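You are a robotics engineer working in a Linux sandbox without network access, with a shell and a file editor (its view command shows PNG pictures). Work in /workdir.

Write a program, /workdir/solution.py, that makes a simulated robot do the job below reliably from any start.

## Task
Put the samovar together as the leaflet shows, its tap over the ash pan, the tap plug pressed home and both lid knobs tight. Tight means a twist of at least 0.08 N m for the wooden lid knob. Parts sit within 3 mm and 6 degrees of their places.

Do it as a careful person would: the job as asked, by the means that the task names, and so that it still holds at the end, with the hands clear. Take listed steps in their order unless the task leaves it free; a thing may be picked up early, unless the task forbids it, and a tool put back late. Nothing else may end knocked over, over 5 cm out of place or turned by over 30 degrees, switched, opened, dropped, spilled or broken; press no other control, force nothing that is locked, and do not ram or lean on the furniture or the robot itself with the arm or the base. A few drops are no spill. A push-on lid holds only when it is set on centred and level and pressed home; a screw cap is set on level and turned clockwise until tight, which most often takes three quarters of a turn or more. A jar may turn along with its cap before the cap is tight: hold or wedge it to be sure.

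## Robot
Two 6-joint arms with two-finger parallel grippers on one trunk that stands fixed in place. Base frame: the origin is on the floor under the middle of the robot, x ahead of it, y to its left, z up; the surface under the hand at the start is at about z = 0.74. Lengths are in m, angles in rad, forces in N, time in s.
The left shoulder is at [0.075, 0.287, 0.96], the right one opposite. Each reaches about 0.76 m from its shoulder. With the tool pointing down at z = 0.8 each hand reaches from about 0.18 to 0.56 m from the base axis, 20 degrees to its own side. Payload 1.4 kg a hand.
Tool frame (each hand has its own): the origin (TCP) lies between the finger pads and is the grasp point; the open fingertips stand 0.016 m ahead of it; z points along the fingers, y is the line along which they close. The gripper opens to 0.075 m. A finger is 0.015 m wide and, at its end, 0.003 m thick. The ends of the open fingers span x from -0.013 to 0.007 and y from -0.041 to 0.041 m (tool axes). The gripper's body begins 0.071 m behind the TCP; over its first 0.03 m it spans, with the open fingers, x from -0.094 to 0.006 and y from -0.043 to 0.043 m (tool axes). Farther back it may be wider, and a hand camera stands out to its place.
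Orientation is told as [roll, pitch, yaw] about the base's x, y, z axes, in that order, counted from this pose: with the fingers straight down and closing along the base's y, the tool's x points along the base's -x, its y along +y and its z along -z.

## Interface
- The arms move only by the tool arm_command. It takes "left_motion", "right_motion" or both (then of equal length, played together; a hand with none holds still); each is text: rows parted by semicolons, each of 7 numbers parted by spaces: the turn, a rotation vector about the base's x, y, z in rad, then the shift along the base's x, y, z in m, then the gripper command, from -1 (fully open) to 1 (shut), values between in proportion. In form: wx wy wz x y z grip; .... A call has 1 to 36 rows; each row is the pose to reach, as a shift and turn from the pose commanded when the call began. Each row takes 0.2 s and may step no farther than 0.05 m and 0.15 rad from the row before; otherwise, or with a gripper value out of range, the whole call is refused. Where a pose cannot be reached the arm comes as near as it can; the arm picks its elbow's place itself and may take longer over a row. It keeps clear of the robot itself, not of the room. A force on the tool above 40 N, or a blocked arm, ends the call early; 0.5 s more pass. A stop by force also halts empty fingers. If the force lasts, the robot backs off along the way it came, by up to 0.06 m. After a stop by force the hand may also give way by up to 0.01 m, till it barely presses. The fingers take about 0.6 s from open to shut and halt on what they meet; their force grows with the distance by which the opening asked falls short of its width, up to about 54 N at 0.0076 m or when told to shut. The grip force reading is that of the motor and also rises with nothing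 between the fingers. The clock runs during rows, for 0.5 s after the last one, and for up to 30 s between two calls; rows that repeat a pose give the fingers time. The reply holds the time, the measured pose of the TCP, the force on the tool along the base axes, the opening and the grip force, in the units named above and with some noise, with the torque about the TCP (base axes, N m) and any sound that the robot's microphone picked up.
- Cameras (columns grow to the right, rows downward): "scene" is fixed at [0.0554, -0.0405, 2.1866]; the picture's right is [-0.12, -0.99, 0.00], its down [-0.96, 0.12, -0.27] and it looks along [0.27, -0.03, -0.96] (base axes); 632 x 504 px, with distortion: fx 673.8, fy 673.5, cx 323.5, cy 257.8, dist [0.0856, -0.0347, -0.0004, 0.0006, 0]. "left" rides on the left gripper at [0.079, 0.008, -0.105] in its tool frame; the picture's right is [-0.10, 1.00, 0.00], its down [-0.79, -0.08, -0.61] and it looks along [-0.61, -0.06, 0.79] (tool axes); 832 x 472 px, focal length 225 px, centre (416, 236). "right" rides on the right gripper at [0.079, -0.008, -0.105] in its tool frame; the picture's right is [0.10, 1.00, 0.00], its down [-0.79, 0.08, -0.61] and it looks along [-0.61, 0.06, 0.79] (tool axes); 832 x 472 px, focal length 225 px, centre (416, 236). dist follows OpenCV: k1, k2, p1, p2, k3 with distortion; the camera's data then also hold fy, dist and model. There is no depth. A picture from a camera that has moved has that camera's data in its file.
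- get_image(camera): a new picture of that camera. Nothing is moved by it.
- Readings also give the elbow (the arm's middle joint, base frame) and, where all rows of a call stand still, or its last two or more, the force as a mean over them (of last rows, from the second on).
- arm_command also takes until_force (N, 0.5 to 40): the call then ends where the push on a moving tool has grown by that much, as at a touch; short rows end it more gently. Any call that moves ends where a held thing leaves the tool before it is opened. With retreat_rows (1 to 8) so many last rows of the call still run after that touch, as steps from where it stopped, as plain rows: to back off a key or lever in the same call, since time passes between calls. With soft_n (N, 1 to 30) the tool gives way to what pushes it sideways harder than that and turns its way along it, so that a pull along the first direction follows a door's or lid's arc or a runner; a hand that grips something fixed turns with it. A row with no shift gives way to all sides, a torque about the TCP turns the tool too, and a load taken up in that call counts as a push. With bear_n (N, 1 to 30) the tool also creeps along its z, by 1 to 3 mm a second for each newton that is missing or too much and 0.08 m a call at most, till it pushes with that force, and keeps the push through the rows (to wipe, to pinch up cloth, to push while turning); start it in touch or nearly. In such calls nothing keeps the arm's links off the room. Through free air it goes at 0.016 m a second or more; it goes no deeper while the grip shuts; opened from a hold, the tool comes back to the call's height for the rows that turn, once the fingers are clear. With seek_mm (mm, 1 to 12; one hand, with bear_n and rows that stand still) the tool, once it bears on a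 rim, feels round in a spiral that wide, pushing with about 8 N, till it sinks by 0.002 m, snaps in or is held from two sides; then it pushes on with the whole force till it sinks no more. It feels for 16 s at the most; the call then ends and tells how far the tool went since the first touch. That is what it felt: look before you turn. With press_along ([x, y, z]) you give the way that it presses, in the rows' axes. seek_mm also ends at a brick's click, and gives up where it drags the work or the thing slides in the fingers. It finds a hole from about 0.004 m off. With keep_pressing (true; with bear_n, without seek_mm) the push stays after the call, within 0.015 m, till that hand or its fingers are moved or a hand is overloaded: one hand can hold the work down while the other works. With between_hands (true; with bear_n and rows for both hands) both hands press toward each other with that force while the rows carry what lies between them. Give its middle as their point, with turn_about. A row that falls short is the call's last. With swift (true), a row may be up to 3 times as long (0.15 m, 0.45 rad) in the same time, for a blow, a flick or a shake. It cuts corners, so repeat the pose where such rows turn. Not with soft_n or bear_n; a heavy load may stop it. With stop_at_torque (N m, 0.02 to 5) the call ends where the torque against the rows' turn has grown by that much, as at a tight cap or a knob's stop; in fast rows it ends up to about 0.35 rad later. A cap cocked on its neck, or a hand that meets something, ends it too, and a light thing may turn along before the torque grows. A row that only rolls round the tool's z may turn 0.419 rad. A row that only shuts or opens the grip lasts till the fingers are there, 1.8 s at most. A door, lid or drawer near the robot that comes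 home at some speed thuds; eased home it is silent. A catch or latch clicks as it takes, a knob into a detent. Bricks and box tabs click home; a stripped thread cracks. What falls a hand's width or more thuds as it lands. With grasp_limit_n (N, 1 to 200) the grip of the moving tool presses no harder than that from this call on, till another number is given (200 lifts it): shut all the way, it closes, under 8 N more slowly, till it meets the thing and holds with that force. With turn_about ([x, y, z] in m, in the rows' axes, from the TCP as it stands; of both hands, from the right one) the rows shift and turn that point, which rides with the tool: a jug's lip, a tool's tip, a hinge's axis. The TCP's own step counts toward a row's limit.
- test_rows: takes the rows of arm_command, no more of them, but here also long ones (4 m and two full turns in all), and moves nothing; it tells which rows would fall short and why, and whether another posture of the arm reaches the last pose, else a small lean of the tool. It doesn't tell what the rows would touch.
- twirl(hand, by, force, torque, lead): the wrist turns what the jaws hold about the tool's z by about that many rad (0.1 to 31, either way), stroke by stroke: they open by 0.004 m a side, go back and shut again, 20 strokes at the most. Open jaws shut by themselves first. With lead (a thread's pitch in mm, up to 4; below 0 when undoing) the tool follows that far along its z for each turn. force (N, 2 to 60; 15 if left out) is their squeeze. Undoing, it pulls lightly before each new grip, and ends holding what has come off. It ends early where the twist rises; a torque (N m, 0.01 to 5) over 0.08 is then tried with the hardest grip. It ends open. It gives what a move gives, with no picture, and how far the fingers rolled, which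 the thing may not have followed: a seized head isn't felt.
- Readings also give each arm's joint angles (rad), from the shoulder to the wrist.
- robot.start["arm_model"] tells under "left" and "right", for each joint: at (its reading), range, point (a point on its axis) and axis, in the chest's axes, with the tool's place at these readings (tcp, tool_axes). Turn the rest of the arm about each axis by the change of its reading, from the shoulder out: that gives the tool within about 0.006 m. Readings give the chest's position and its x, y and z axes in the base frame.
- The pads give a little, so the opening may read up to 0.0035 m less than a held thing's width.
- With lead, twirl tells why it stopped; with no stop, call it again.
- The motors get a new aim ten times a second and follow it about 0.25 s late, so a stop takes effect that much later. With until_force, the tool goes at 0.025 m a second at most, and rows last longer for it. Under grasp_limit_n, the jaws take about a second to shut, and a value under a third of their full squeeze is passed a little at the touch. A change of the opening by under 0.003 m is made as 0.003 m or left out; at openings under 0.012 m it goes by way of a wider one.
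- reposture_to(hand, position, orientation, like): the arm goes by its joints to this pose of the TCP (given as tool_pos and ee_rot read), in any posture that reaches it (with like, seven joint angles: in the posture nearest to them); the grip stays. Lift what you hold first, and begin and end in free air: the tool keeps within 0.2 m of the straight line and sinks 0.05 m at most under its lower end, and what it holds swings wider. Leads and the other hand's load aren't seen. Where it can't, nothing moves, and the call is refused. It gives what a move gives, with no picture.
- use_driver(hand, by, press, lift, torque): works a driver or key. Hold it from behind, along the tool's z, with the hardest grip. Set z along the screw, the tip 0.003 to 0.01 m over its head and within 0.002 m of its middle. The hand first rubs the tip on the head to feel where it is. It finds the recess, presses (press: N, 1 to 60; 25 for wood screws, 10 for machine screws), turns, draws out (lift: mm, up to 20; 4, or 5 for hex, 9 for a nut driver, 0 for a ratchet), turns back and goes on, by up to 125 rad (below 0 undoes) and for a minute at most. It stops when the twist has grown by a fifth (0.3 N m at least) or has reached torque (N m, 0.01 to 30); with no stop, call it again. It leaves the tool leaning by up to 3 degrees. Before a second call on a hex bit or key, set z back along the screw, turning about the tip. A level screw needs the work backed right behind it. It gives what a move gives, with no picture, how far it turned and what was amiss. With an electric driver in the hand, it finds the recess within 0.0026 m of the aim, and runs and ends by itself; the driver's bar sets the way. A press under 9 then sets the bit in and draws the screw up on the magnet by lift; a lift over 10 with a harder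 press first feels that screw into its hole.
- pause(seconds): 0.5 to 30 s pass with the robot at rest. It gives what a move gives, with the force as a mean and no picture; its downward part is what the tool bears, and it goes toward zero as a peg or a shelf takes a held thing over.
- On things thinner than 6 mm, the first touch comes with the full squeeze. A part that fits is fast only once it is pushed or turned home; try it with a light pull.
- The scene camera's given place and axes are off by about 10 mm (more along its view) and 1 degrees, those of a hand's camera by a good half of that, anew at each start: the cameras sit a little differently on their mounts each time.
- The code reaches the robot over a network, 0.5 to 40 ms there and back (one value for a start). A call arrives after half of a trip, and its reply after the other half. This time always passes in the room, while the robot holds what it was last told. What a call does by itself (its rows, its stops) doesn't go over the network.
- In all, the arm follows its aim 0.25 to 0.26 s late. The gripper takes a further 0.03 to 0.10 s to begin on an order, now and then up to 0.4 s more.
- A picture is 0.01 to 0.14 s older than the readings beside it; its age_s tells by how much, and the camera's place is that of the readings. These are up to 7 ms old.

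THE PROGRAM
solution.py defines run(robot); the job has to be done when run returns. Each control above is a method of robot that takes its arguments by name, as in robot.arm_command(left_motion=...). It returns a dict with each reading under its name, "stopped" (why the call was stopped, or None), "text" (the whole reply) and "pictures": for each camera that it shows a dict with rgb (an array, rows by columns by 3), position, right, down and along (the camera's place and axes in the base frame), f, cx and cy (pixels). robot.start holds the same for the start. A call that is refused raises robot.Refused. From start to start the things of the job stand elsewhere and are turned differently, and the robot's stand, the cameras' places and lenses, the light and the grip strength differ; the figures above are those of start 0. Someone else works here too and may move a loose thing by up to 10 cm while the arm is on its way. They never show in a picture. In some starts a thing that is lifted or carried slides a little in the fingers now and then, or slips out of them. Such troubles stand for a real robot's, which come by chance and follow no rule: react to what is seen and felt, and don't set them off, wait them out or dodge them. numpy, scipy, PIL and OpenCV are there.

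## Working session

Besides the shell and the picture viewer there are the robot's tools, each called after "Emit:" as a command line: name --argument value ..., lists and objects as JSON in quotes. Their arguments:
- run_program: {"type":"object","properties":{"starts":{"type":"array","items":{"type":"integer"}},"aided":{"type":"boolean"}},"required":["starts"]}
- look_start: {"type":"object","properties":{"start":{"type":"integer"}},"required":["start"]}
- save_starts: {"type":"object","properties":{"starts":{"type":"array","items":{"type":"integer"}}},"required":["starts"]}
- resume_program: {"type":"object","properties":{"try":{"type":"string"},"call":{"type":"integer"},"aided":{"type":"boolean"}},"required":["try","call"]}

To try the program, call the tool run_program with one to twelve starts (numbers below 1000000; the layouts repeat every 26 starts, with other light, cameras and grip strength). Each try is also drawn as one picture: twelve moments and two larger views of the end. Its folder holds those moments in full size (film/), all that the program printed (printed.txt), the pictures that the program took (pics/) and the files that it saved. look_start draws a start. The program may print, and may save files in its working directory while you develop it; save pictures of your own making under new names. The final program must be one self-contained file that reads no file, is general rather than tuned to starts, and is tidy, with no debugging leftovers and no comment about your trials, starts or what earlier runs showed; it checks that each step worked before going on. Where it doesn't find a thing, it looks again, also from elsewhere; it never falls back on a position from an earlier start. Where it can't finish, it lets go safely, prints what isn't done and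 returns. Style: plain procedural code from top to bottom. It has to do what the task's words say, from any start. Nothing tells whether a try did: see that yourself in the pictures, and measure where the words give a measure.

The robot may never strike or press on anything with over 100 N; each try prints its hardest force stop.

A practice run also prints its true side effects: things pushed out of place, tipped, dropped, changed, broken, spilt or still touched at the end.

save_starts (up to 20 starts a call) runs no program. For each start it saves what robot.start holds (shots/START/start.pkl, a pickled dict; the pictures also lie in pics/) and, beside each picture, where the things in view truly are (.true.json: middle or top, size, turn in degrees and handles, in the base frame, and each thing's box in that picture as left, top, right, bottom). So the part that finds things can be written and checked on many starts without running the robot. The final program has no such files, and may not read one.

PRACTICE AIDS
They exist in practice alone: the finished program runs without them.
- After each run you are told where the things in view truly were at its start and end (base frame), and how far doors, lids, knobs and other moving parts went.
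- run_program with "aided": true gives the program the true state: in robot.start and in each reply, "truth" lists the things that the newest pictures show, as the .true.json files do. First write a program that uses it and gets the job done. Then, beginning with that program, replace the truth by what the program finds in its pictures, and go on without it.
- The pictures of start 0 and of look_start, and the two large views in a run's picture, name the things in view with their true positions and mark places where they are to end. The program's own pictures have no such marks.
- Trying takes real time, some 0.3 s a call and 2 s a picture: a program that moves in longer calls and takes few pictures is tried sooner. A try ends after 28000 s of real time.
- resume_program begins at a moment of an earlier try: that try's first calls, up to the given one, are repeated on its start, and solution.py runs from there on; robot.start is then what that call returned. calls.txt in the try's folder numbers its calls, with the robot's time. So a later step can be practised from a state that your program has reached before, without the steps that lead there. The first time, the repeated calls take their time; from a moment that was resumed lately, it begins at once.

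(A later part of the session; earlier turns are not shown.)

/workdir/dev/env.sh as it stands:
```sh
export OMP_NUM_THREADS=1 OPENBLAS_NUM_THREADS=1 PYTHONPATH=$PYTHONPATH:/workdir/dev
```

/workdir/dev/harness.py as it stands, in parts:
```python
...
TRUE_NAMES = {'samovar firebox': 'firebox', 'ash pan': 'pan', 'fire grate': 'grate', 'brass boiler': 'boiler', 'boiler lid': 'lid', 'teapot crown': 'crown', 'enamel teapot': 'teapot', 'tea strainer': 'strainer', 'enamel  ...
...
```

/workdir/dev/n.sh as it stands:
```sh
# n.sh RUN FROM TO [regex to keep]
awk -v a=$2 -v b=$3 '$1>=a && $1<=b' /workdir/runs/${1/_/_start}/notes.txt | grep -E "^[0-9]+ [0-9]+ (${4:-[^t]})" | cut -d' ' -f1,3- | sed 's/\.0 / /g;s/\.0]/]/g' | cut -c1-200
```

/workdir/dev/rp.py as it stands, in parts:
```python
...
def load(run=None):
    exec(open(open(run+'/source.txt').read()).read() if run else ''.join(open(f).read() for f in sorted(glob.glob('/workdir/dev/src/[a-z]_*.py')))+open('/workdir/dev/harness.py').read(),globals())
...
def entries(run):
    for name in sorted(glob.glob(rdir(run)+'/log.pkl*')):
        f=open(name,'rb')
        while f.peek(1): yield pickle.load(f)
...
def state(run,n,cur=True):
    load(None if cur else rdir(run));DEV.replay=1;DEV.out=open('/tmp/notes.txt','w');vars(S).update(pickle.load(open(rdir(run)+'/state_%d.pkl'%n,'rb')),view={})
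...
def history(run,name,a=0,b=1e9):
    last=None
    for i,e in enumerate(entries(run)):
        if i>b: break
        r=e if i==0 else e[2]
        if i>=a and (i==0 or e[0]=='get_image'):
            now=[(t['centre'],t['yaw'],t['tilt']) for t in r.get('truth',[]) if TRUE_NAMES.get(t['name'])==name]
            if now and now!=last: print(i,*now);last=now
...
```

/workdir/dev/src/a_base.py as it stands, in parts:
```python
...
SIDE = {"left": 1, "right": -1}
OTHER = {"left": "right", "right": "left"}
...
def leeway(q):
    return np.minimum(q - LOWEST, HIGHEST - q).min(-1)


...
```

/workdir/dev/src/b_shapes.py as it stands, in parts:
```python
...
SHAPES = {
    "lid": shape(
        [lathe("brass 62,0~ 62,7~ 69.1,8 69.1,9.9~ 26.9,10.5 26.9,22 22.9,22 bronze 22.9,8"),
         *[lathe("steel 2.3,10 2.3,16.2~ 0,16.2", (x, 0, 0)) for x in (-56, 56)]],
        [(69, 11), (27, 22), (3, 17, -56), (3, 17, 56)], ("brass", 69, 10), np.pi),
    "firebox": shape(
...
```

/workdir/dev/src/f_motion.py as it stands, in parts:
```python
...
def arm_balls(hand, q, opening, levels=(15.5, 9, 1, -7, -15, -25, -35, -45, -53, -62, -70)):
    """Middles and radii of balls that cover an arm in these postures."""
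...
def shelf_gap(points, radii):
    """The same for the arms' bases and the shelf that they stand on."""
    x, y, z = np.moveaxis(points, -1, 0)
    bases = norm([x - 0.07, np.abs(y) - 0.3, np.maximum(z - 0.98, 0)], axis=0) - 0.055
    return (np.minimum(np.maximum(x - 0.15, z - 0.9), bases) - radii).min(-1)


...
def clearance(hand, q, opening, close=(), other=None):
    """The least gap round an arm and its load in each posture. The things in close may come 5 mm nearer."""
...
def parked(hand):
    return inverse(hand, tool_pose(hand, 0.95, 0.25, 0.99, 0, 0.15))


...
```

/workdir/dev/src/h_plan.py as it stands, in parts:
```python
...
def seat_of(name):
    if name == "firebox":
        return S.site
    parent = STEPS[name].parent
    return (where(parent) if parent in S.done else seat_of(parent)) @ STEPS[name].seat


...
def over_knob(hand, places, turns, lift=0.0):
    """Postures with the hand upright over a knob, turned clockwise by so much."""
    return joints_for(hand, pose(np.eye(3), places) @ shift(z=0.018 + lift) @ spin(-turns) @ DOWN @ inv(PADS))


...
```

```bash
cd /workdir/runs; for d in 0[0-3]*_*; do [ -f $d/notes.txt ] && awk -v d=$d '/ grip /{g=$4" "$5; gc=$1; ng++} / plan /{np++} /held thing left/{print d, "call",$1, "t",$2, g, "gripcall",gc, "nth plan",np, $8}' $d/notes.txt; done; echo; grep -l "left the tool" */printed.txt */calls.txt 2>/dev/null | head -30; ls
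```

```text
018_start0 call 443 t 696  gripcall  nth plan  15
024_start5 call 103 t 177 pan 17.30 gripcall 99 nth plan 4 4
024_start5 call 103 t 177 pan 17.30 gripcall 99 nth plan 4 stopped
026_start14 call 95 t 174 firebox 67.70 gripcall 91 nth plan 4 22
026_start14 call 95 t 174 firebox 67.70 gripcall 91 nth plan 4 stopped
026_start8 call 114 t 204 pan 61.40 gripcall 112 nth plan 6 10
026_start8 call 114 t 204 pan 61.40 gripcall 112 nth plan 6 stopped
029_start12 call 667 t 1228 teapot 53.40 gripcall 663 nth plan 15 19
029_start12 call 667 t 1228 teapot 53.40 gripcall 663 nth plan 15 in
029_start18 call 153 t 260 grate 10.80 gripcall 151 nth plan 5 7
029_start18 call 153 t 260 grate 10.80 gripcall 151 nth plan 5 in
029_start19 call 176 t 275 grate 10.70 gripcall 172 nth plan 7 5
029_start19 call 176 t 275 grate 10.70 gripcall 172 nth plan 7 in
029_start3 call 717 t 1267 cap 12.40 gripcall 715 nth plan 16 9
029_start3 call 717 t 1267 cap 12.40 gripcall 715 nth plan 16 in
029_start5 call 284 t 428 lid 53.40 gripcall 282 nth plan 9 7
029_start5 call 284 t 428 lid 53.40 gripcall 282 nth plan 9 in
030_start0 call 677 t 1245 teapot 53.70 gripcall 675 nth plan 14 7
030_start0 call 677 t 1245 teapot 53.70 gripcall 675 nth plan 14 in
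030_start15 call 733 t 1368 strainer 52.00 gripcall 729 nth plan 15 7
030_start15 call 733 t 1368 strainer 52.00 gripcall 729 nth plan 15 in

018_start0/printed.txt
024_start5/printed.txt
026_start14/printed.txt
026_start8/printed.txt
029_start12/printed.txt
029_start18/printed.txt
029_start19/printed.txt
029_start3/printed.txt
029_start5/printed.txt
030_start0/printed.txt
030_start15/printed.txt
003_start0
004_start0
004_start1
005_start1
005_start14
005_start3
005_start4
005_start5
005_start6
006_start4
006_start6
007_start4
008_start10
008_start17
008_start2
008_start21
009_start0
009_start1
009_start3
009_start4
009_start5
009_start6
009_start7
009_start8
010_start0
010_start3
011_start0
011_start3
012_start0
013_start0
014_start0
015_start0
016_start0
016_start2
016_start3
016_start4
017_start0
018_start0
019_start0
019_start3
020_start0
021_start0
022_start14
022_start5
023_start14
023_start5
024_start14
024_start5
025_start5
026_start1
026_start10
026_start14
026_start8
027_start1
027_start13
027_start14
027_start2
028_start1
028_start13
028_start14
028_start2
029_start0
029_start11
029_start12
029_start18
029_start19
029_start2
029_start24
029_start25
029_start3
029_start4
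029_start5
029_start9
030_start0
030_start15
030_start16
030_start17
030_start20
030_start21
030_start22
030_start23
030_start24
030_start36
030_start6
030_start7
```

```bash
cd /workdir/dev; . env.sh; cat > /tmp/t.py <<'E'
exec(open('/workdir/dev/rp.py').read())
load()
last=None
for i,e in enumerate(entries('030_0')):
    if i>660 and e[0]=='get_image':
        now=[t for t in e[2].get('truth',[]) if TRUE_NAMES.get(t['name'])=='teapot']
        if now and now[0]['centre']!=last: print(i,now[0]);last=now[0]['centre']
E
python /tmp/t.py; ./n.sh 030_0 664 720 'find|TROUBLE|plan|grip|vantage|CHECK|track teapot'
```

```text
661 {'name': 'enamel teapot', 'centre': [0.459, -0.499, 0.778], 'size': [0.155, 0.092, 0.077], 'yaw': -99.0, 'tilt': 0, 'foot_top_z': [0.74, 0.817]}
676 {'name': 'enamel teapot', 'centre': [0.459, -0.499, 0.779], 'size': [0.155, 0.092, 0.077], 'yaw': -99.0, 'tilt': 0, 'foot_top_z': [0.74, 0.817]}
683 {'name': 'enamel teapot', 'centre': [0.499, -0.492, 0.783], 'size': [0.155, 0.092, 0.077], 'yaw': -92.0, 'tilt': 50, 'foot_top_z': [0.699, 0.868]}
666 CHECKPOINT teapot
666 plan teapot 2.30 right 10.00 False [43 -42] [-31 42 -8 45 6 55] [-18 30 11 38 -10 -60]
669 track teapot True 0.62 0.82 1.00 719.06 0.71 [-0.7 -0.6 0.4 1 -1.4 2.1]
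671 track teapot True 0.62 0.86 1.00 735.82 0.69 [0.1 0.3 0.3 1 -0.9 -0.3]
673 track teapot True 0.62 0.86 1.00 773.44 0.32 [-0 -0.1 0.1 0.1 0 -0.5]
675 grip teapot 53.70 53.60 53.90
676 track teapot True 0.60 0.86 0.97 692.57 0.51 [0.1 -0.2 -0.1 -3.7 2.9 -0.6]
677 TROUBLE the right arm stopped in row 7 (right hand): the held thing left the tool
681 vantage right 0.35 51.49 0.32
683 track teapot False 0.09 0.28 1.00 559.11 1.20 [-0.2 -3.2 -0.3 0.3 0.3 -37.8]
683 vantage right 0.39 55.93 1.93
685 track teapot False 0.04 0.48 0.83 322.59 1.63 [-0.4 5.6 0.1 0.9 -0.1 -29.1]
685 find teapot [0.5 -0.5] [0.5 -0.5] 0.15 2
685 find teapot [0.7 -0.4] [0.7 -0.4] 0.01 1
685 vantage right 0.35 61.91 4.07
687 track teapot False 0.18 0.64 1.00 539.38 3.78 [-24 34.1 -0 -0.1 1.2 1.8]
687 find teapot [0.5 -0.5] [0.5 -0.5] 0.14 3
687 find teapot [0.7 -0.4] [0.8 -0.4] 0.02 2
703 track teapot False 0.28 0.68 1.00 430.29 3.71 [-18.2 36.6 -0.4 -0.8 0.5 3]
709 track teapot False 0.21 0.70 1.00 616.11 3.75 [-16.1 36.7 1 0.3 -2.1 2.6]
711 track teapot False 0.18 0.68 0.93 648.02 3.58 [-19.7 34.1 0.5 0.8 0.5 2.2]
713 track teapot False 0.22 0.66 0.97 352.50 3.74 [-18.9 36.7 0.2 0.3 -0.4 2.6]
713 find teapot [0.5 -0.5] [0.5 -0.5] 0.13 5
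713 find teapot [0.7 -0.4] [0.8 -0.4] 0.01 5
713 TROUBLE the teapot was not found
713 vantage right 0.35 51.16 0.34
715 track teapot False 0.15 0.55 1.00 519.52 2.31 [-15.9 18.9 0.6 1.3 -0.6 2.3]
715 vantage right 0.37 45.48 1.96
717 track teapot False 0.26 0.74 1.00 489.81 3.63 [-17.4 35.7 0.6 0.7 -0.9 1.1]
717 find teapot [0.5 -0.5] [0.5 -0.5] 0.15 2
717 find teapot [0.4 -0.3] [0.4 -0.3] 0.01 1
717 find teapot [0.7 -0.4] [0.7 -0.4] 0.01 1
717 vantage right 0.35 61.95 3.85
719 track teapot False 0.18 0.64 1.00 531.03 3.72 [-22.4 34.5 0.1 0.3 0.9 1.6]
719 find teapot [0.5 -0.5] [0.5 -0.5] 0.14 3
719 find teapot [0.4 -0.3] [0.4 -0.3] 0.01 2
719 find teapot [0.7 -0.4] [0.8 -0.4] 0.01 2
```

```bash
cd /workdir/dev; . env.sh; ./n.sh 030_21 26 66 'site|plan|grip|hold|follow|steer|down|TROUBLE|REPLY|CHECK|compare'; sed -n 54,59p ../runs/030_start21/calls.txt | cut -c1-250; ./n.sh 026_1 80 90 'site|plan|grip|hold|follow|steer|down|TROUBLE|REPLY|CHECK|compare'
```

```text
26 compare gauge [1.2 -0.5 -18] median 1.4 teapot(6mm -1deg) strainer(4mm -0deg) missing []
26 site [32.1 10] 180.00 16.57 ['pan']
26 CHECKPOINT pan
26 plan pan 3.09 left 15.00 False [47 26] [-20 30 30 14 2 8] [-5 40 13 22 -1 -3]
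27 follow left 10 [0 -1 2 -6 -1 0] [-1 1 1 -1 -1 -1] 0.00 1
29 follow left 4 [-0 -1 -1 -1 5 0] [-1 1 1 -1 1 -1] 0.00 1
30 steer left [0.9 -0.6 0.4] [-0.1 -0.1 -0] 0.45
31 follow left 5 [3 -2 -1 -7 1 1] [-1 1 1 -1 1 1] 0.00 0
32 steer left [2.4 -0.3 0.5] [-0.3 -0.5 0.2] 1.72
33 follow left 7 [-0 2 -6 -1 1 0] [1 0.5 0.5 -1 0.5 0.4] 0.00 0
33 steer left [2.5 -1 1.1] [-0.2 -0.3 0.2] 1.97
34 follow left 7 [0 0 -1 3 0 0] [0.5 0.3 -1 -0.5 0.3 0.2] 0.00 0
34 steer left [-0.4 -0.1 0.2] [-0 0.1 0.2] 0.34
35 grip pan 61.50 61.40 60.00
37 follow left 8 [-1 1 -1 2 1 -2] [1 -1 -1 1 1 1] 0.08 1
38 hold pan 61.50 [0.1 -0.8 0.3] [0 -0.3 0.2] tilt 0.28 z 34.65 mass 0.08
39 follow left 9 [-0 2 1 -3 1 -2] [1 1 -1 1 -1 -1] 0.08 1
40 hold pan 61.50 [0.1 -0.8 0.3] [0 -0.3 0.2] tilt 0.12 z 36.03 mass 0.08
41 follow left 5 [1 2 -5 -4 1 -2] [1 1 1 -1 -1 1] 0.08 1
41 steer left [2.5 -0.6 0.3] [-0.2 -0.3 0.2] 0.56
42 follow left 5 [-0 13 -11 3 -1 0] [-1 1 1 -1 -1 -1] 0.08 0
42 down pan -0.22 0.18
43 follow left 3 [0 2 0 0 -2 0] [-0.5 0.5 0.2 -0.5 -0.5 -0.4] 0.08 0
44 follow left 3 [-2 0 0 0 -2 -2] [-0.4 0.4 0.2 -0.4 -0.3 -0.2] 0.08 0
46 follow left 5 [-2 8 -4 10 -0 -3] [1 -1 -1 1 1 1] 0.08 1
47 CHECKPOINT firebox
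47 plan firebox 3.52 left 43.00 True [32.1 10] [-32 64 -34 17 -5 -4] [-21 21 38 23 43 82]
48 follow left 13 [2 3 -5 15 1 3] [-1 1 -1 -1 -1 -1] 0.08 1
50 follow left 5 [0 -1 -4 5 1 -4] [1 1 1 -1 1 1] 0.08 1
51 steer left [-0.1 -0.7 1.2] [-0.2 0.1 0.2] 0.74
52 follow left 3 [0 -1 1 2 0 -2] [-1 1 1 -1 1 -1] 0.08 0
53 steer left [0.3 0.8 0.6] [-0 0.1 0.2] 0.70
54 grip firebox 65.50 68.40 60.10
56 REPLY arm_command stopped in row 10 (left hand): the arm was blocked; the commanded pose is now the measured one ["left joints allow a turn about the tool's z of: [2.094, -1.92]", 'stops so far: 1'
56 TROUBLE the left arm stopped in row 10 (left hand): the arm was blocked
57 REPLY arm_command stopped in row 8 (left hand): the force on the tool passed its limit at 41 N (the readings are from after the stop); the commanded pose is now the measured one ["left joints allow
57 TROUBLE the left arm stopped in row 8 (left hand): the force on the tool passed its limit at 41 N (the readings are from after the stop)
58 follow left 23 [3 -5 10 26 15 7] [1 1 1 -1 -1 -1] 1.10 1
59 hold firebox 65.50 [-1.7 -5.9 1.7] [-4.4 1.2 -0] tilt 2.79 z 41.26 mass 1.06
60 follow left 9 [-2 -3 8 8 -3 -12] [-1 1 1 -1 -1 1] 1.06 1
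60 steer left [-5 0.7 -2.6] [-0.2 0.7 0.5] 1.29
61 follow left 7 [0 2 3 5 -2 0] [-0.5 0.5 1 -0.5 -0.5 -1] 1.08 1
62 follow left 8 [2 13 -3 -9 8 1] [-1 1 1 -1 -1 -1] 1.08 0
62 down firebox 0.54 0.91
63 follow left 3 [2 0 0 -6 -3 -2] [-0.5 0.5 0.5 -0.5 -0.2 -0.4] 1.08 0
64 follow left 3 [-2 0 0 0 0 0] [-0.2 0.3 0.4 -0.4 -0.2 -0.2] 1.08 0
66 follow left 6 [-1 23 15 18 -0 3] [1 -1 -1 1 1 1] 1.08 1
54 108.0 s arm_command
55 108.0 s get_image
56 111.1 s arm_command
57 115.0 s arm_command
58 121.7 s arm_command
59 121.7 s get_image
80 steer right [2 3 4.4] [0.4 -0.8 0.1] 3.16
81 follow right 7 [0 0 3 2 -3 1] [-0.5 0.5 -1 -0.5 -1 -1] 0.00
81 steer right [-1.3 -0.1 -1.4] [0 0 -0.5] 1.11
82 follow right 7 [0 0 0 4 -1 0] [-0.5 0.3 -0.5 1 -1 -0.4] 0.00
82 steer right [-0.8 -0.1 -0.9] [0.1 -0.1 -0.7] 0.75
83 follow right 4 [3 -3 5 -6 0 3] [1 1 1 -1 1 1] 0.00
84 steer right [-1.6 1.8 0.2] [0.2 -0 0.1] 1.61
85 follow right 7 [2 0 0 5 -1 -3] [0.4 0.5 0.5 -0.5 -1 -1] 0.00
85 steer right [-0.9 -0.7 -0.3] [-0.3 -0 -0.6] 0.89
86 grip firebox 67.60 68.40 52.80
88 REPLY arm_command stopped in row 9 (right hand): the arm was blocked; the commanded pose is now the measured one ["right joints allow a turn about the tool's z of: [2.094, -1.92]", 'stops so far: 1
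88 TROUBLE the right arm stopped: stopped in row 9 (right hand): the arm was blocked; the commanded pose is now the measured one
89 follow right 8 [6 -4 65 -1 23 -15] [1 -1 -1 -1 -1 -1] 1.10
90 hold firebox 67.60 [-4.1 -1.8 -0] [-2.7 5.5 -1] tilt 9.27 z 59.08 mass 1.01
```

```bash
cd /workdir/dev; . env.sh; for r in 6 15 20 17 23; do ./n.sh 030_$r 0 2000 'TROUBLE'; done; cat > /tmp/t.py <<'E'
exec(open('/workdir/dev/rp.py').read())
load()
for r in (6,15,20):
    print(r);history('030_%d'%r,'firebox',60,260)
E
python /tmp/t.py
```

```text
223 TROUBLE the firebox has been moved
183 TROUBLE the fingers missed the boiler
217 TROUBLE the firebox has been moved
733 TROUBLE the right arm stopped in row 7 (right hand): the held thing left the tool
208 TROUBLE the firebox has been moved
836 TROUBLE the knob 1 does not sit right
442 TROUBLE the left arm fell short
6
61 ([0.558, 0.023, 0.768], 146.0, 0)
90 ([0.55, 0.028, 0.786], 146.0, 2)
92 ([0.349, 0.018, 0.8], 150.0, 0)
99 ([0.346, 0.016, 0.768], 150.0, 0)
110 ([0.346, 0.017, 0.794], 150.0, 0)
112 ([0.28, 0.056, 0.804], 180.0, 1)
119 ([0.278, 0.058, 0.768], -180.0, 0)
15
65 ([0.523, -0.041, 0.768], -18.0, 0)
83 ([0.522, -0.045, 0.79], -18.0, 1)
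86 ([0.316, 0.147, 0.787], -179.0, 2)
94 ([0.32, 0.145, 0.768], -179.0, 0)
20
61 ([0.542, -0.007, 0.768], -83.0, 0)
78 ([0.542, -0.008, 0.768], -83.0, 0)
80 ([0.532, -0.004, 0.787], -83.0, 2)
82 ([0.323, 0.136, 0.805], -180.0, 1)
89 ([0.316, 0.14, 0.768], 180.0, 0)
145 ([0.316, 0.138, 0.768], -180.0, 0)
```

```bash
cd /workdir/dev; . env.sh; ./n.sh 030_6 212 226 'track firebox|hold|TROUBLE|vantage|plan'; ./n.sh 030_15 172 184 'track boiler|grip|steer|hold|TROUBLE|vantage|plan';  ./n.sh 030_15 208 218 'track firebox|hold|TROUBLE|vantage|plan'; ./n.sh 030_20 200 209 'track firebox|hold|TROUBLE|vantage|plan'
```

```text
215 hold boiler 43.80 [-0.3 -0.2 0.7] [-0.2 0.1 0.3] tilt 0.30 z 35.71 mass 0.63
217 hold boiler 43.80 [-0.3 -0.2 0.7] [-0.2 0.1 0.3] tilt 0.65 z 78.55 mass 0.60
217 vantage right 0.24 17.80 0.84
219 track firebox True 0.45 0.98 0.90 838.61 0.93 [-0.1 -0.4 0.1 -3.6 1.4 -0.7]
220 hold boiler 43.80 [-0.3 1.4 0.7] [0.4 0.1 0.3] tilt 1.34 z 78.17 mass 0.60
222 track firebox False 0.34 0.98 0.85 631.89 0.76 [0 -0.4 -0.2 -1 0.3 -0.7]
223 hold boiler 43.80 [-0.3 1.8 0.7] [0.6 0.1 0.3] tilt 0.51 z 63.52 mass 0.59
223 TROUBLE the firebox has been moved
173 track boiler True 0.58 0.94 0.91 1137.92 0.60 [-0 -0.1 -0.1 0.1 1.1 0.1]
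174 track boiler True 0.62 0.93 0.87 608.67 0.25 [0.1 0.1 -0 -0 -0.1 -0.1]
174 plan boiler 0.09 left 34.00 True [31 14.3] [-15 45 -27 46 -20 -30] [-22 -6 30 44 26 49]
177 track boiler True 0.68 0.70 0.66 1508.98 1.72 [0.5 -1.7 0.9 4.9 0.2 1.7]
179 track boiler False 0.07 0.40 0.67 1498.31 0.42 [0.2 -0.2 0.1 0.6 0.1 0.5]
179 steer left [-0.7 -0.3 -1.2] [0.2 0.4 -0] 0.63
181 track boiler False 0.07 0.49 0.74 1380.49 0.71 [-0.3 0.6 0.1 0.1 0.1 2]
181 steer left [-2.6 0.2 -2.4] [0.2 0.7 -0.1] 2.41
182 steer left [-0 0.2 -0.4] [0.2 0.2 -0] 0.37
183 grip boiler 0.00 44.00 40.20
183 TROUBLE the fingers missed the boiler
208 hold boiler 42.40 [-0.1 1.1 -1.1] [0.4 0 0.1] tilt 0.18 z 32.58 mass 0.68
210 hold boiler 42.40 [-0.1 1.1 -1.1] [0.4 0 0.1] tilt 0.90 z 79.92 mass 0.63
210 vantage right 0.27 18.93 1.20
213 track firebox True 0.43 0.95 0.96 936.60 1.34 [1.4 0.6 -0.5 -0.7 -2.7 0.1]
214 track firebox True 0.54 0.54 0.03 141.62 0.34 [-0 0.1 0 -0.2 0.1 1]
214 hold boiler 42.40 [-0 1.1 -1.2] [0.4 -0 0.1] tilt 0.90 z 79.58 mass 0.63
216 track firebox False 0.33 0.95 0.91 687.43 0.67 [0.3 -0.2 -0 -0.7 -0.9 -0.8]
217 hold boiler 42.40 [0.1 1.1 -1.3] [0.4 -0 0.1] tilt 0.35 z 62.32 mass 0.61
217 TROUBLE the firebox has been moved
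200 track firebox True 0.59 0.94 0.08 383.50 0.67 [-0.3 0.3 -0.5 1.3 0.2 -0.2]
200 hold boiler 43.70 [0.5 1.3 -0.9] [0.4 -0.3 0.7] tilt 0.41 z 32.99 mass 0.60
202 hold boiler 43.70 [0.6 1.3 -0.9] [0.4 -0.2 0.7] tilt 0.69 z 76.74 mass 0.64
202 vantage right 0.26 19.07 1.11
204 track firebox True 0.49 0.95 0.96 858.01 1.42 [1.8 -0.8 -0.1 -1.8 -3 1.5]
205 hold boiler 43.70 [0.2 1.4 -0.8] [0.5 -0.1 0.6] tilt 0.70 z 76.65 mass 0.64
207 track firebox False 0.35 0.96 0.92 673.81 0.81 [0 -0.2 -0.3 -0.9 -0.1 0.6]
208 hold boiler 43.70 [-0.3 1.2 -0.8] [0.4 0.1 0.6] tilt 0.26 z 61.54 mass 0.65
208 TROUBLE the firebox has been moved
```

```bash
cd /workdir/dev; . env.sh; ./n.sh 030_17 300 2000 'CHECK|range|TROUBLE|placed|askew'; ./n.sh 030_17 815 880 'stroke|versus|TROUBLE|range|placed|track knob 1|unseen|grip' | cut -c1-150 | head -70
```

```text
312 placed lid
314 CHECKPOINT knob 1
372 range [-91.1 -91.1 -68.2]
831 placed knob 1
836 TROUBLE the knob 1 does not sit right
847 range [-91.2 -79.8 -74]
851 placed knob 1
856 askew lid -13.49
874 CHECKPOINT knob 2
907 range [-76 -30.2 153.1]
977 placed knob 2
982 askew lid -12.58
1000 CHECKPOINT crown
1028 placed crown
1030 CHECKPOINT teapot
1072 placed teapot
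1076 CHECKPOINT strainer
1115 placed strainer
1117 CHECKPOINT cap
1147 placed cap
815 track knob 1 True 0.63 0.91 1.00 134.04 1.42 [0.1 0.8 -0.2 -0.7 -0.4 -8.5]
817 versus lid true [-0.1 -1.6 129] yaw -8 tilt 0 mine [0.1 -1.4 127.8] [0.9 -0.7 -8.3]
818 grip knob 1 22.60 23.80 55.00
819 stroke 1430.10 6.67 10.19 0.16
820 stroke 1439.27 5.77 20.37 0.22
823 track knob 1 True 0.62 0.91 1.00 133.84 1.16 [0.1 0.7 -0.2 -0.6 -0.1 -7]
825 versus lid true [0.4 -2 129] yaw -8 tilt 0 mine [0.4 -1.4 127.8] [0.9 -0.7 -8.7]
826 grip knob 1 22.60 23.80 54.90
827 stroke 1448.44 5.27 19.44 0.25
828 stroke 1457.60 7.55 37.60 0.40
831 placed knob 1
836 track knob 1 True 0.66 0.86 1.00 102.07 1.12 [0.2 1.3 -0.6 0.3 -1.3 -13.9]
836 track knob 1 True 0.67 0.86 1.00 101.15 0.47 [-0.1 0.1 -0.2 -0.1 -0.7 -2.1]
836 unseen ['grate']
836 versus pan true [-0.3 -22.8 14] yaw -0 tilt 0 mine [0.3 -23.9 14.2] [0.3 -0.1 0]
836 versus grate true [-0.7 1.2 44] yaw -82 tilt 0 mine [-0.5 0.9 44] [-0 0 0]
836 versus boiler true [-0.7 -1.9 44] yaw -0 tilt 0 mine [-0.7 -1.1 44] [1.4 0 -0.6]
836 versus plug true [-0.9 -94.4 48] yaw -0 tilt 0 mine [-0.4 -93.6 48] [-0 -0 -0.1]
836 versus lid true [-0.1 -1 129] yaw -10 tilt 0 mine [0.5 -0 127.7] [0.7 -0.8 -8.8]
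836 versus knob 1 true [-56.2 0.9 10] yaw -86 tilt 0 mine [-55.8 0.5 13] [-0.1 1.3 0]
836 versus knob 1 true [-56.2 0.9 10] yaw -86 tilt 0 mine [-55.8 0.5 13] [-0.1 1.3 0]
836 TROUBLE the knob 1 does not sit right
839 track knob 1 True 0.56 0.85 1.00 109.35 1.74 [0 1.1 -0.7 0.1 -1.7 -4.3]
839 track knob 1 True 0.60 0.84 1.00 110.48 0.94 [0 0.3 -0.3 0 -1 -3.2]
839 unseen ['grate']
839 versus pan true [-0.3 -22.8 14] yaw -0 tilt 0 mine [0.3 -23.9 14.2] [0.3 -0.1 0.1]
839 versus grate true [-0.7 1.2 44] yaw -82 tilt 0 mine [-0.5 0.9 44] [-0 0 0]
839 versus boiler true [-0.7 -1.9 44] yaw -0 tilt 0 mine [-0.5 -1.2 44.3] [1.3 0.1 -0.7]
839 versus plug true [-0.9 -94.4 48] yaw -0 tilt 0 mine [-0.3 -93.7 48] [-0 -0 -0.1]
839 versus lid true [-0.1 -1 129] yaw -10 tilt 0 mine [0.4 -0.8 128.1] [0.5 -0.8 -9.1]
839 versus knob 1 true [-56.2 0.9 10] yaw -86 tilt 0 mine [-55.7 2.6 12.7] [-0 1.2 0]
842 track knob 1 True 0.62 0.89 1.00 125.64 1.76 [-0.2 -2.2 -0 0.6 0 5.9]
844 track knob 1 True 0.63 0.87 1.00 135.66 0.41 [0.1 -0.2 -0 0.1 0.1 0.3]
846 track knob 1 True 0.63 0.89 0.98 128.46 0.31 [-0 -0.1 0.1 -0.1 -0 0.1]
847 grip knob 1 22.60 23.80 54.90
847 range [-91.2 -79.8 -74]
848 stroke 1463.33 8.61 36.45 0.34
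851 placed knob 1
855 track knob 1 True 0.64 0.60 0.21 30.20 0.21 [-0.2 0.2 0.1 -0 0.2 -2.4]
856 track knob 1 True 0.65 0.86 1.00 101.93 1.27 [-0.5 1.2 -0.7 0.2 -1.4 -11.3]
856 track knob 1 True 0.64 0.61 0.21 30.08 0.06 [-0 -0.1 -0 -0 0.1 0.6]
856 track knob 1 True 0.66 0.85 1.00 101.99 0.48 [-0.1 0.2 -0.2 -0 -0.5 -2.3]
856 unseen ['grate']
856 versus pan true [-0.3 -22.8 14] yaw -0 tilt 0 mine [0.2 -23.9 14.2] [0.3 -0.1 0.1]
856 versus grate true [-0.7 1.2 44] yaw -82 tilt 0 mine [-0.5 0.9 44] [-0 0 0]
856 versus boiler true [0 -0.9 44] yaw -1 tilt 0 mine [0.2 -0.3 44.3] [1.3 0.1 -1.3]
856 versus plug true [0.6 -93.4 48] yaw 0 tilt 0 mine [-0.3 -93.7 48] [-0 -0 -0.1]
856 versus lid true [-0.3 -0 129] yaw -14 tilt 0 mine [0.4 -0.3 127.9] [0.6 -0.9 -13]
856 versus knob 1 true [-56 -0 10] yaw -85 tilt 0 mine [-56.3 0.9 12.6] [-0 1.3 0]
856 versus knob 1 true [-56 -0 10] yaw -85 tilt 0 mine [-56.3 0.9 12.6] [-0 1.3 0]
860 track knob 1 True 0.67 0.76 0.65 53.72 0.95 [0.1 0.6 0.1 -0.4 0.4 -2.4]
862 track knob 1 True 0.67 0.73 0.56 50.40 0.15 [-0 0.1 0 -0.1 0.1 -0.1]
864 track knob 1 True 0.64 0.56 0.48 51.98 0.22 [-0 0.1 0.1 -0.1 0.2 -0.1]
865 grip lid 53.60 55.00 55.20
873 track knob 1 True 0.68 0.80 1.00 83.35 0.65 [0.1 0.9 0 0.1 0.3 -9.6]
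874 track knob 1 True 0.62 0.85 1.00 86.73 0.41 [-0.1 0.1 -0.2 0 -0.5 -2.3]
874 track knob 1 True 0.68 0.81 1.00 78.40 0.13 [0 0.1 -0 -0 -0 -1.5]
874 track knob 1 True 0.63 0.84 1.00 92.06 0.21 [-0 -0.2 -0.1 0.1 -0.1 1.3]
874 unseen ['grate']
874 versus pan true [-0.3 -22.8 14] yaw -0 tilt 0 mine [0.1 -23.9 14.2] [0.3 -0.1 0.1]
874 versus grate true [-0.7 1.2 44] yaw -82 tilt 0 mine [-0.5 0.9 44] [-0 0 0]
874 versus boiler true [0 -0.9 44] yaw -1 tilt 0 mine [0.5 -0.4 44.7] [1 0.2 -1.3]
874 versus plug true [0.6 -93.4 48] yaw 0 tilt 0 mine [-0.1 -93.8 48.1] [-0 -0 0.2]
874 versus lid true [0.2 1.9 129] yaw 0 tilt 0 mine [0.6 1.6 129] [-0.1 -0 0.8]
874 versus knob 1 true [-56 -0.5 10] yaw -85 tilt 0 mine [-56.2 0.6 10.4] [0 0.2 0]
```

```bash
cd /workdir/dev; . env.sh; ./n.sh 030_23 425 470 'stroke|follow|TROUBLE|range|placed|unseen|grip|REPLY|CHECK|plan|vantage' | cut -c1-150 | head -70; grep -h "^442 .*REPLY" ../runs/030_start23/notes.txt
```

```text
427 follow left 6 [4 -2 2 -1 -3 6] [-1 1 1 -1 -1 -1] 0.01 1
428 grip knob 1 22.30 23.80 55.70
429 follow left 20 [3 7 -0 -2 -1 3] [-1 -1 1 -1 1 1] 0.01 0
429 stroke 1329.26 1.30 0.14 0.07
430 follow left 4 [2 7 -5 5 -1 9] [-1 -1 1 -1 -1 1] 0.01 0
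430 stroke 1338.43 0.98 8.73 0.12
431 follow left 4 [2 1 3 1 -1 7] [-1 -1 1 -1 1 1] 0.01 0
431 stroke 1347.60 1.60 6.56 0.11
432 follow left 4 [1 -1 6 -2 -0 6] [-1 -1 1 -1 -1 1] 0.01 0
432 stroke 1356.76 0.71 6.25 0.09
433 follow left 4 [0 11 -11 15 -5 -2] [-1 -1 1 -1 1 1] 0.01 0
433 stroke 1365.93 1.59 -1.88 0.11
434 follow left 4 [-0 3 -1 4 -0 7] [-1 -1 1 1 -1 1] 0.01 0
434 stroke 1375.10 0.25 6.93 0.10
435 follow left 4 [-0 6 -5 9 -3 -0] [-1 -1 1 -1 1 1] 0.01 0
435 stroke 1384.27 1.09 -0.38 0.13
436 follow left 4 [-1 6 -3 10 -2 7] [-1 -1 1 -1 -1 1] 0.01 0
436 stroke 1393.43 0.88 6.51 0.09
437 follow left 4 [-1 9 -10 14 -2 -4] [-1 -1 1 -1 -1 1] 0.01 0
437 stroke 1402.60 0.81 -4.47 0.10
438 follow left 4 [0 -1 5 4 -3 8] [-1 -1 1 1 1 1] 0.01 0
438 stroke 1411.77 1.75 7.01 0.10
439 follow left 4 [1 2 0 11 -0 10] [-1 -1 1 -1 -1 1] 0.01 0
439 stroke 1420.94 1.88 10.08 0.13
440 follow left 4 [2 5 -2 10 -8 7] [1 -1 1 1 1 1] 0.01 0
440 stroke 1430.10 2.84 7.42 0.18
441 follow left 4 [7 2 2 7 -7 8] [1 -1 1 1 -1 1] 0.01 0
441 stroke 1438.12 4.01 8.10 0.22
442 REPLY arm_command None ["left hand out of reach, approached as far as the arm can: row 1 (row 1: the arm can't take that pose from this posture; s
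442 TROUBLE the left arm fell short
442 vantage left 0.26 34.11 0.31
443 follow left 10 [28 34 -30 45 54 50] [1 -1 1 -1 1 -1] 0.01 1
443 vantage right 0.24 26.96 0.19
444 follow right 20 [-2 2 -2 4 3 -1] [1 1 -1 -1 -1 -1] 0.16 1
446 unseen ['grate']
447 follow right 20 [-1 7 -2 1 3 2] [-1 -1 1 1 1 1] 0.16 1
448 follow left 20 [-0 2 -0 -2 3 4] [-1 1 -1 1 -1 -1] 0.01 1
450 follow left 5 [-1 5 -8 2 2 0] [-1 -1 1 -1 -1 1] 0.01 1
452 follow left 6 [-1 -2 0 -0 8 0] [-0.5 -0.5 0.3 -1 1 0.4] 0.01 1
453 follow left 6 [0 0 0 2 6 0] [-0.5 -0.5 0.1 -0.5 1 0.2] 0.01 1
454 follow left 5 [2 3 -9 5 1 10] [-1 1 1 -1 1 -1] 0.01 0
456 grip knob 1 22.30 23.80 55.80
456 range [-81.5 -58.5 113.3]
457 follow left 4 [1 -5 -6 8 -12 20] [1 1 -1 1 1 1] 0.01 0
457 stroke 1447.29 3.64 17.93 0.26
458 follow left 4 [6 4 -18 21 -13 38] [-1 1 -1 1 -1 1] 0.01 0
458 stroke 1456.46 6.50 38.12 0.34
459 follow left 3 [0 0 2 2 -3 2] [-0.2 0.5 -0.5 0.5 -0.5 0.5] 0.01 0
461 follow left 7 [-5 -8 9 -7 -1 -6] [1 1 -1 1 -0.3 1] 0.01 1
461 placed knob 1
461 vantage left 0.26 34.23 0.32
462 follow left 18 [-9 6 -12 9 -2 -6] [1 -1 1 -1 1 1] 0.01 1
462 vantage right 0.23 27.22 0.18
463 follow right 20 [-2 -1 -5 12 1 -3] [1 1 -1 -1 -1 -1] 0.16 1
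465 unseen ['pan', 'grate']
466 follow right 20 [-7 -7 3 -1 -1 -4] [-1 -1 1 1 1 1] 0.16 1
467 follow left 9 [3 4 -14 6 2 4] [-1 1 1 -1 -1 -1] 0.01 1
469 follow left 4 [-5 -3 4 -2 -0 3] [1 1 1 -1 -1 1] 0.01 1
442 739 REPLY arm_command None ["left hand out of reach, approached as far as the arm can: row 1 (row 1: the arm can't take that pose from this posture; short by 0.0 m and 0.052 rad)", "left joints allow a turn about the tool's z of: [0.0, -4.189]"]
```

```bash
cd /workdir/dev; . env.sh; for d in ../runs/029_* ../runs/030_*; do echo -n "${d##*/} "; grep -hE "^[0-9]+ [0-9]+ (site|range)" $d/notes.txt | cut -d' ' -f3- | tr '\n' ' '; echo; done | cut -c1-170; cat > /tmp/t.py <<'E'
exec(open('/workdir/dev/rp.py').read())
state('030_17',314)
p=seat_of('knob 1')[:3,3];print(p*100)
for hand in SIDE:
  for t in range(-180,180,20):
    lo,hi=(over_knob(hand,p,np.radians([t]),l) for l in (0,.021))
    print(hand,t,np.degrees(lo[0]).round(),leeway(lo)*100,leeway(hi)*100,shelf_gap(*arm_balls(hand,lo,.035))*1000,clearance(hand,lo,.035,['lid'],parked(OTHER[hand]))*1000)
E
python /tmp/t.py; ./n.sh 030_17 314 372 plan
```

```text
029_start0 site [29.3 -6.0] 150.00 14.01 ['pan', 'crown'] 
029_start11 site [30.9 10.0] 180.00 14.72 ['pan', 'knob 1', 'knob 2'] range [-86.9 -46.7 148.1] range [-71.8 60.0 163.1] 
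029_start12 site [30.6 10.0] 180.00 15.93 ['pan'] range [-84.1 -49.7 150.8] range [-75.2 62.3 165.5] 
029_start18 site [32.2 -8.0] 165.00 16.67 ['pan', 'crown'] range [-148.9 45.9 80.3] range [-166.8 -46.5 33.7] 
029_start19 site [30.6 10.0] 180.00 14.53 ['grate', 'knob 1'] range [-82.9 106.1 152.0] range [-70.1 44.5 164.8] 
029_start2 site [28.0 -4.0] 150.00 14.37 ['pan', 'crown'] range [-155.8 44.7 79.1] range [-60.5 -31.9 174.4] 
029_start24 site [28.0 12.0] 180.00 14.16 ['pan', 'crown', 'knob 2'] 
029_start25 site [30.3 14.0] 180.00 13.83 ['pan', 'knob 2'] range [-92.6 -18.1 113.6] range [-83.5 13.9 157.1] 
029_start3 site [28.0 12.0] 180.00 13.90 ['pan', 'knob 1'] range [-86.4 -29.1 119.9] range [-72.6 59.2 168.0] 
029_start4 site [28.0 -4.0] 165.00 15.36 ['pan', 'knob 1', 'knob 2', 'crown'] range [-157.3 60.4 77.6] range [-172.8 -92.5 39.2] 
029_start5 site [30.9 8.0] 180.00 13.73 ['pan', 'knob 1'] range [-83.5 -60.6 151.4] range [-72.7 59.1 162.3] 
029_start9 site [35.4 4.0] 180.00 18.48 ['pan', 'knob 1', 'knob 2'] range [-80.5 -74.8 -28.9] range [-70.1 15.9 164.8] 
030_start0 site [29.3 -6.0] 150.00 14.10 ['pan', 'crown'] range [-158.1 13.8 76.8] range [-175.2 -60.6 59.7] 
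030_start15 site [30.9 14.0] 180.00 14.95 ['pan', 'knob 2'] range [-89.5 -60.8 116.8] range [-82.2 15.2 152.7] 
030_start16 site [32.5 -8.0] 165.00 17.65 ['pan', 'crown'] range [-151.7 60.2 83.2] range [-167.6 -75.9 44.4] 
030_start17 site [37.3 8.0] -165.00 20.77 ['strainer'] range [-91.1 -91.1 -68.2] range [-91.2 -79.8 -74.0] range [-76.0 -30.2 153.1] 
030_start20 site [30.9 14.0] 180.00 14.69 ['pan', 'cap'] range [-90.7 -62.0 115.6] range [-83.2 14.2 151.7] 
030_start21 site [32.1 10.0] 180.00 16.57 ['pan'] range [-85.2 -62.3 115.3] range [-76.3 15.4 158.6] 
030_start22 
030_start23 site [32.5 10.0] 180.00 12.87 ['strainer'] range [-87.4 118.9 147.5] range [-81.5 -58.5 113.3] range [-76.2 61.3 158.7] 
030_start24 site [28.0 12.0] 180.00 14.12 ['pan', 'crown', 'knob 2'] range [-86.8 -46.7 148.1] range [-79.5 58.1 161.2] 
030_start36 site [30.9 14.0] 180.00 14.50 ['pan', 'knob 1'] range [-92.9 73.3 113.4] range [-80.6 16.8 160.1] 
030_start6 site [28.0 6.0] 180.00 15.23 ['pan', 'crown'] range [-75.3 119.5 159.6] range [-62.1 58.2 172.8] 
030_start7 site [31.2 12.0] 180.00 15.00 ['pan', 'knob 1', 'knob 2'] range [-85.5 -45.4 115.0] range [-76.4 44.0 158.6] 
[42.7 9.7 92.4]
left -180 [-32.0 26.0 -11.0 75.0 0.0 152.0] [-59.7] [-59.8] [136.4] [8.3]
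left -160 [-29.0 25.0 -9.0 74.0 0.0 174.0] [-98.4] [-98.4] [136.0] [2.6]
left -140 [-27.0 25.0 -9.0 74.0 -0.0 -163.0] [-79.1] [-79.1] [135.9] [3.6]
left -120 [-25.0 26.0 -11.0 75.0 -0.0 -141.0] [-40.5] [-40.5] [136.1] [9.9]
left -100 [-23.0 29.0 -15.0 76.0 -0.0 -120.0] [-2.9] [-2.8] [136.6] [11.0]
left -80 [-23.0 33.0 -21.0 78.0 -0.0 -99.0] [17.6] [8.8] [137.4] [11.9]
left -60 [-22.0 37.0 -28.0 80.0 -0.0 -79.0] [13.2] [4.0] [138.4] [16.2]
left -40 [-23.0 42.0 -35.0 83.0 -0.0 -59.0] [8.0] [-2.1] [139.7] [16.2]
left -20 [-24.0 46.0 -43.0 87.0 -0.0 -40.0] [2.3] [-9.5] [141.0] [16.2]
left 0 [-26.0 50.0 -50.0 90.0 0.0 -22.0] [-3.0] [-18.2] [142.2] [16.2]
left 20 [-28.0 52.0 -55.0 92.0 0.0 -4.0] [-6.6] [-29.6] [143.1] [16.3]
left 40 [-29.0 52.0 -54.0 92.0 0.0 14.0] [-6.4] [-29.7] [143.2] [13.2]
left 60 [-31.0 50.0 -50.0 90.0 0.0 33.0] [-2.7] [-17.5] [142.6] [10.8]
left 80 [-33.0 46.0 -42.0 86.0 0.0 51.0] [2.7] [-9.0] [141.5] [11.5]
left 100 [-34.0 41.0 -35.0 83.0 0.0 70.0] [8.3] [-1.8] [140.3] [5.5]
left 120 [-34.0 37.0 -27.0 80.0 0.0 89.0] [13.4] [4.2] [139.2] [2.3]
left 140 [-34.0 32.0 -20.0 78.0 0.0 110.0] [14.7] [8.9] [138.0] [6.3]
left 160 [-33.0 29.0 -15.0 76.0 0.0 131.0] [-21.9] [-21.9] [137.1] [13.5]
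right -180 [50.0 65.0 -76.0 102.0 0.0 -128.0] [-23.6] [-27.0] [114.4] [-10.8]
right -160 [51.0 65.0 -76.0 101.0 0.0 -107.0] [-22.6] [-25.9] [112.0] [-11.8]
right -140 [51.0 66.0 -76.0 100.0 0.0 -87.0] [-21.4] [-24.7] [109.3] [-14.9]
right -120 [51.0 67.0 -76.0 100.0 0.0 -67.0] [-20.3] [-23.5] [106.9] [-13.5]
right -100 [50.0 67.0 -76.0 99.0 0.0 -48.0] [-19.4] [-22.5] [104.8] [-17.5]
right -80 [49.0 67.0 -76.0 99.0 0.0 -29.0] [-18.6] [-21.8] [103.3] [-19.2]
right -60 [48.0 68.0 -76.0 98.0 0.0 -11.0] [-18.2] [-21.3] [102.5] [-21.2]
right -40 [46.0 68.0 -76.0 98.0 0.0 8.0] [-18.1] [-21.2] [102.4] [-22.1]
right -20 [45.0 68.0 -76.0 98.0 0.0 26.0] [-18.3] [-21.4] [102.2] [-20.9]
right 0 [43.0 67.0 -76.0 99.0 0.0 45.0] [-18.8] [-22.0] [104.3] [-18.3]
right 20 [42.0 67.0 -76.0 99.0 1.0 64.0] [-19.6] [-22.8] [106.2] [-14.7]
right 40 [42.0 66.0 -76.0 100.0 1.0 84.0] [-20.7] [-23.9] [108.6] [-10.0]
right 60 [42.0 66.0 -76.0 101.0 1.0 104.0] [-21.8] [-25.1] [111.2] [-4.9]
right 80 [43.0 65.0 -76.0 101.0 1.0 124.0] [-23.0] [-26.3] [113.7] [-14.1]
right 100 [44.0 65.0 -76.0 102.0 1.0 145.0] [-48.0] [-47.9] [115.8] [-8.9]
right 120 [45.0 64.0 -76.0 102.0 1.0 167.0] [-85.6] [-85.6] [117.0] [-11.4]
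right 140 [47.0 64.0 -76.0 102.0 1.0 -171.0] [-92.9] [-93.0] [117.2] [-10.3]
right 160 [49.0 64.0 -76.0 102.0 0.0 -150.0] [-55.1] [-55.2] [116.2] [-9.4]
314 plan knob 1 7.52 left 34.00 False [43 42] [20 68 -37 25 2 8] [18 28 40 -12 1 6]
337 plan knob 1 4.22 left 0.00 True [42.7 9.7] [17 50 -6 46 -1 6] [-23 30 -17 76 0 -110]
```

```bash
cd /workdir/dev; . env.sh; cat ed.py; cat > /tmp/t.py <<'E'
exec(open('/workdir/dev/rp.py').read())
load()
for n,cz in dict(teapot=37,crown=22,strainer=15,cap=10,grate=3.8,plug=23.5,lid=10,boiler=80,pan=8).items()|{('knob 1',12)}:
    P=SHAPES[n].edges[:,:3]*1000-[0,0,cz];P=P[ConvexHull(P).vertices]
    t,r=np.radians(np.mgrid[0:181:1,0:360:5]);D=np.stack([np.sin(t)*np.cos(r),np.sin(t)*np.sin(r),-np.cos(t)],-1)
    h=(D@P.T).max(-1)
    if not SHAPES[n].period:
        h=h.max(1);hp=np.r_[h[1],h,h[-2]]
        print(n,'min',[(i,round(h[i],1)) for i in range(181) if h[i]<=hp[i] and h[i]<=hp[i+2]],'max',[(i,round(h[i],1)) for i in range(181) if h[i]>=hp[i] and h[i]>=hp[i+2]])
    else:
        from scipy.ndimage import minimum_filter
        m=minimum_filter(h,(15,7),mode=('mirror','wrap'))==h
        print(n,[(int(i),int(j*5),round(float(h[i,j]),1)) for i,j in zip(*np.nonzero(m)) if 0<i<180],h[0,0],h[180,0])
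        if n=='teapot': print(h[::10,18])
E
python /tmp/t.py | sed 's/np.float64//g'
```

```text
import glob
def sub(a,b,n=1):
    hits=[f for f in sorted(glob.glob('/workdir/dev/src/*.py'))+['/workdir/dev/harness.py'] if a in open(f).read()]
    tot=sum(open(f).read().count(a) for f in hits);assert tot==n or (n==0 and tot),(tot,a)
    for f in hits: s=open(f).read();open(f,'w').write(s.replace(a,b))
def redef(name,text):
    import re
    for f in sorted(glob.glob('/workdir/dev/src/*.py')):
        s=open(f).read();m=re.search(r'^def %s\(.*?(?=^\S|\Z)'%name,s,re.S|re.M)
        if m: open(f,'w').write(s[:m.start()]+(text.strip('\n')+'\n\n\n' if text.strip() else '')+s[m.end():]);return
    raise KeyError(name)
knob 1 min [(0, (12.0)), (76, (11.2)), (132, (13.5)), (180, (10.0))] max [(35, (14.7)), (120, (13.8)), (137, (13.6))]
strainer min [(0, (15.0)), (79, (24.0)), (180, (18.0))] max [(55, (26.2)), (123, (33.0))]
lid [] 10.0 12.000000000000004
cap min [(0, (10.0)), (138, (17.8)), (180, (19.0))] max [(83, (26.8)), (164, (19.8))]
boiler [(61, 0, 73.7), (61, 180, 73.7), (62, 30, 73.5), (62, 55, 73.5), (62, 100, 73.5), (62, 135, 73.5), (62, 205, 73.5), (62, 335, 73.5), (90, 65, 68.0), (90, 100, 68.0), (111, 235, 83.1), (111, 305, 83.1), (141, 35, 85.3), (141, 60, 85.3), (141, 80, 85.3), (141, 100, 85.3), (141, 120, 85.3), (141, 145, 85.3), (141, 230, 85.3), (141, 250, 85.3), (141, 270, 85.3), (141, 290, 85.3), (141, 315, 85.3)] 80.0 92.0
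pan [(90, 0, 35.6), (90, 90, 60.8), (90, 180, 35.6), (178, 90, 14.7)] 8.0 16.000000000000004
plug [(78, 0, 10.1), (78, 180, 10.1), (95, 95, 5.3), (95, 270, 5.3)] 23.5 26.5
crown min [(0, (22.0)), (80, (29.1)), (180, (16.0))] max [(49, (33.6)), (118, (34.0))]
grate min [(0, (3.8)), (90, (28.0)), (145, (17.4)), (180, (17.2))] max [(82, (28.3)), (92, (28.0)), (161, (18.2))]
teapot [(50, 50, 42.1), (50, 75, 42.1), (50, 100, 42.1), (50, 125, 42.1), (50, 230, 42.1), (50, 255, 42.1), (50, 280, 42.1), (50, 305, 42.1), (120, 70, 43.2), (120, 100, 43.2), (120, 265, 43.2), (120, 290, 43.2)] 37.0 40.0
[37.0 40.6 43.0 44.0 43.8 42.2 43.6 45.0 45.3 44.7 44.5 44.2 43.2 46.2 47.9 48.0 46.8 44.0 40.0]
```

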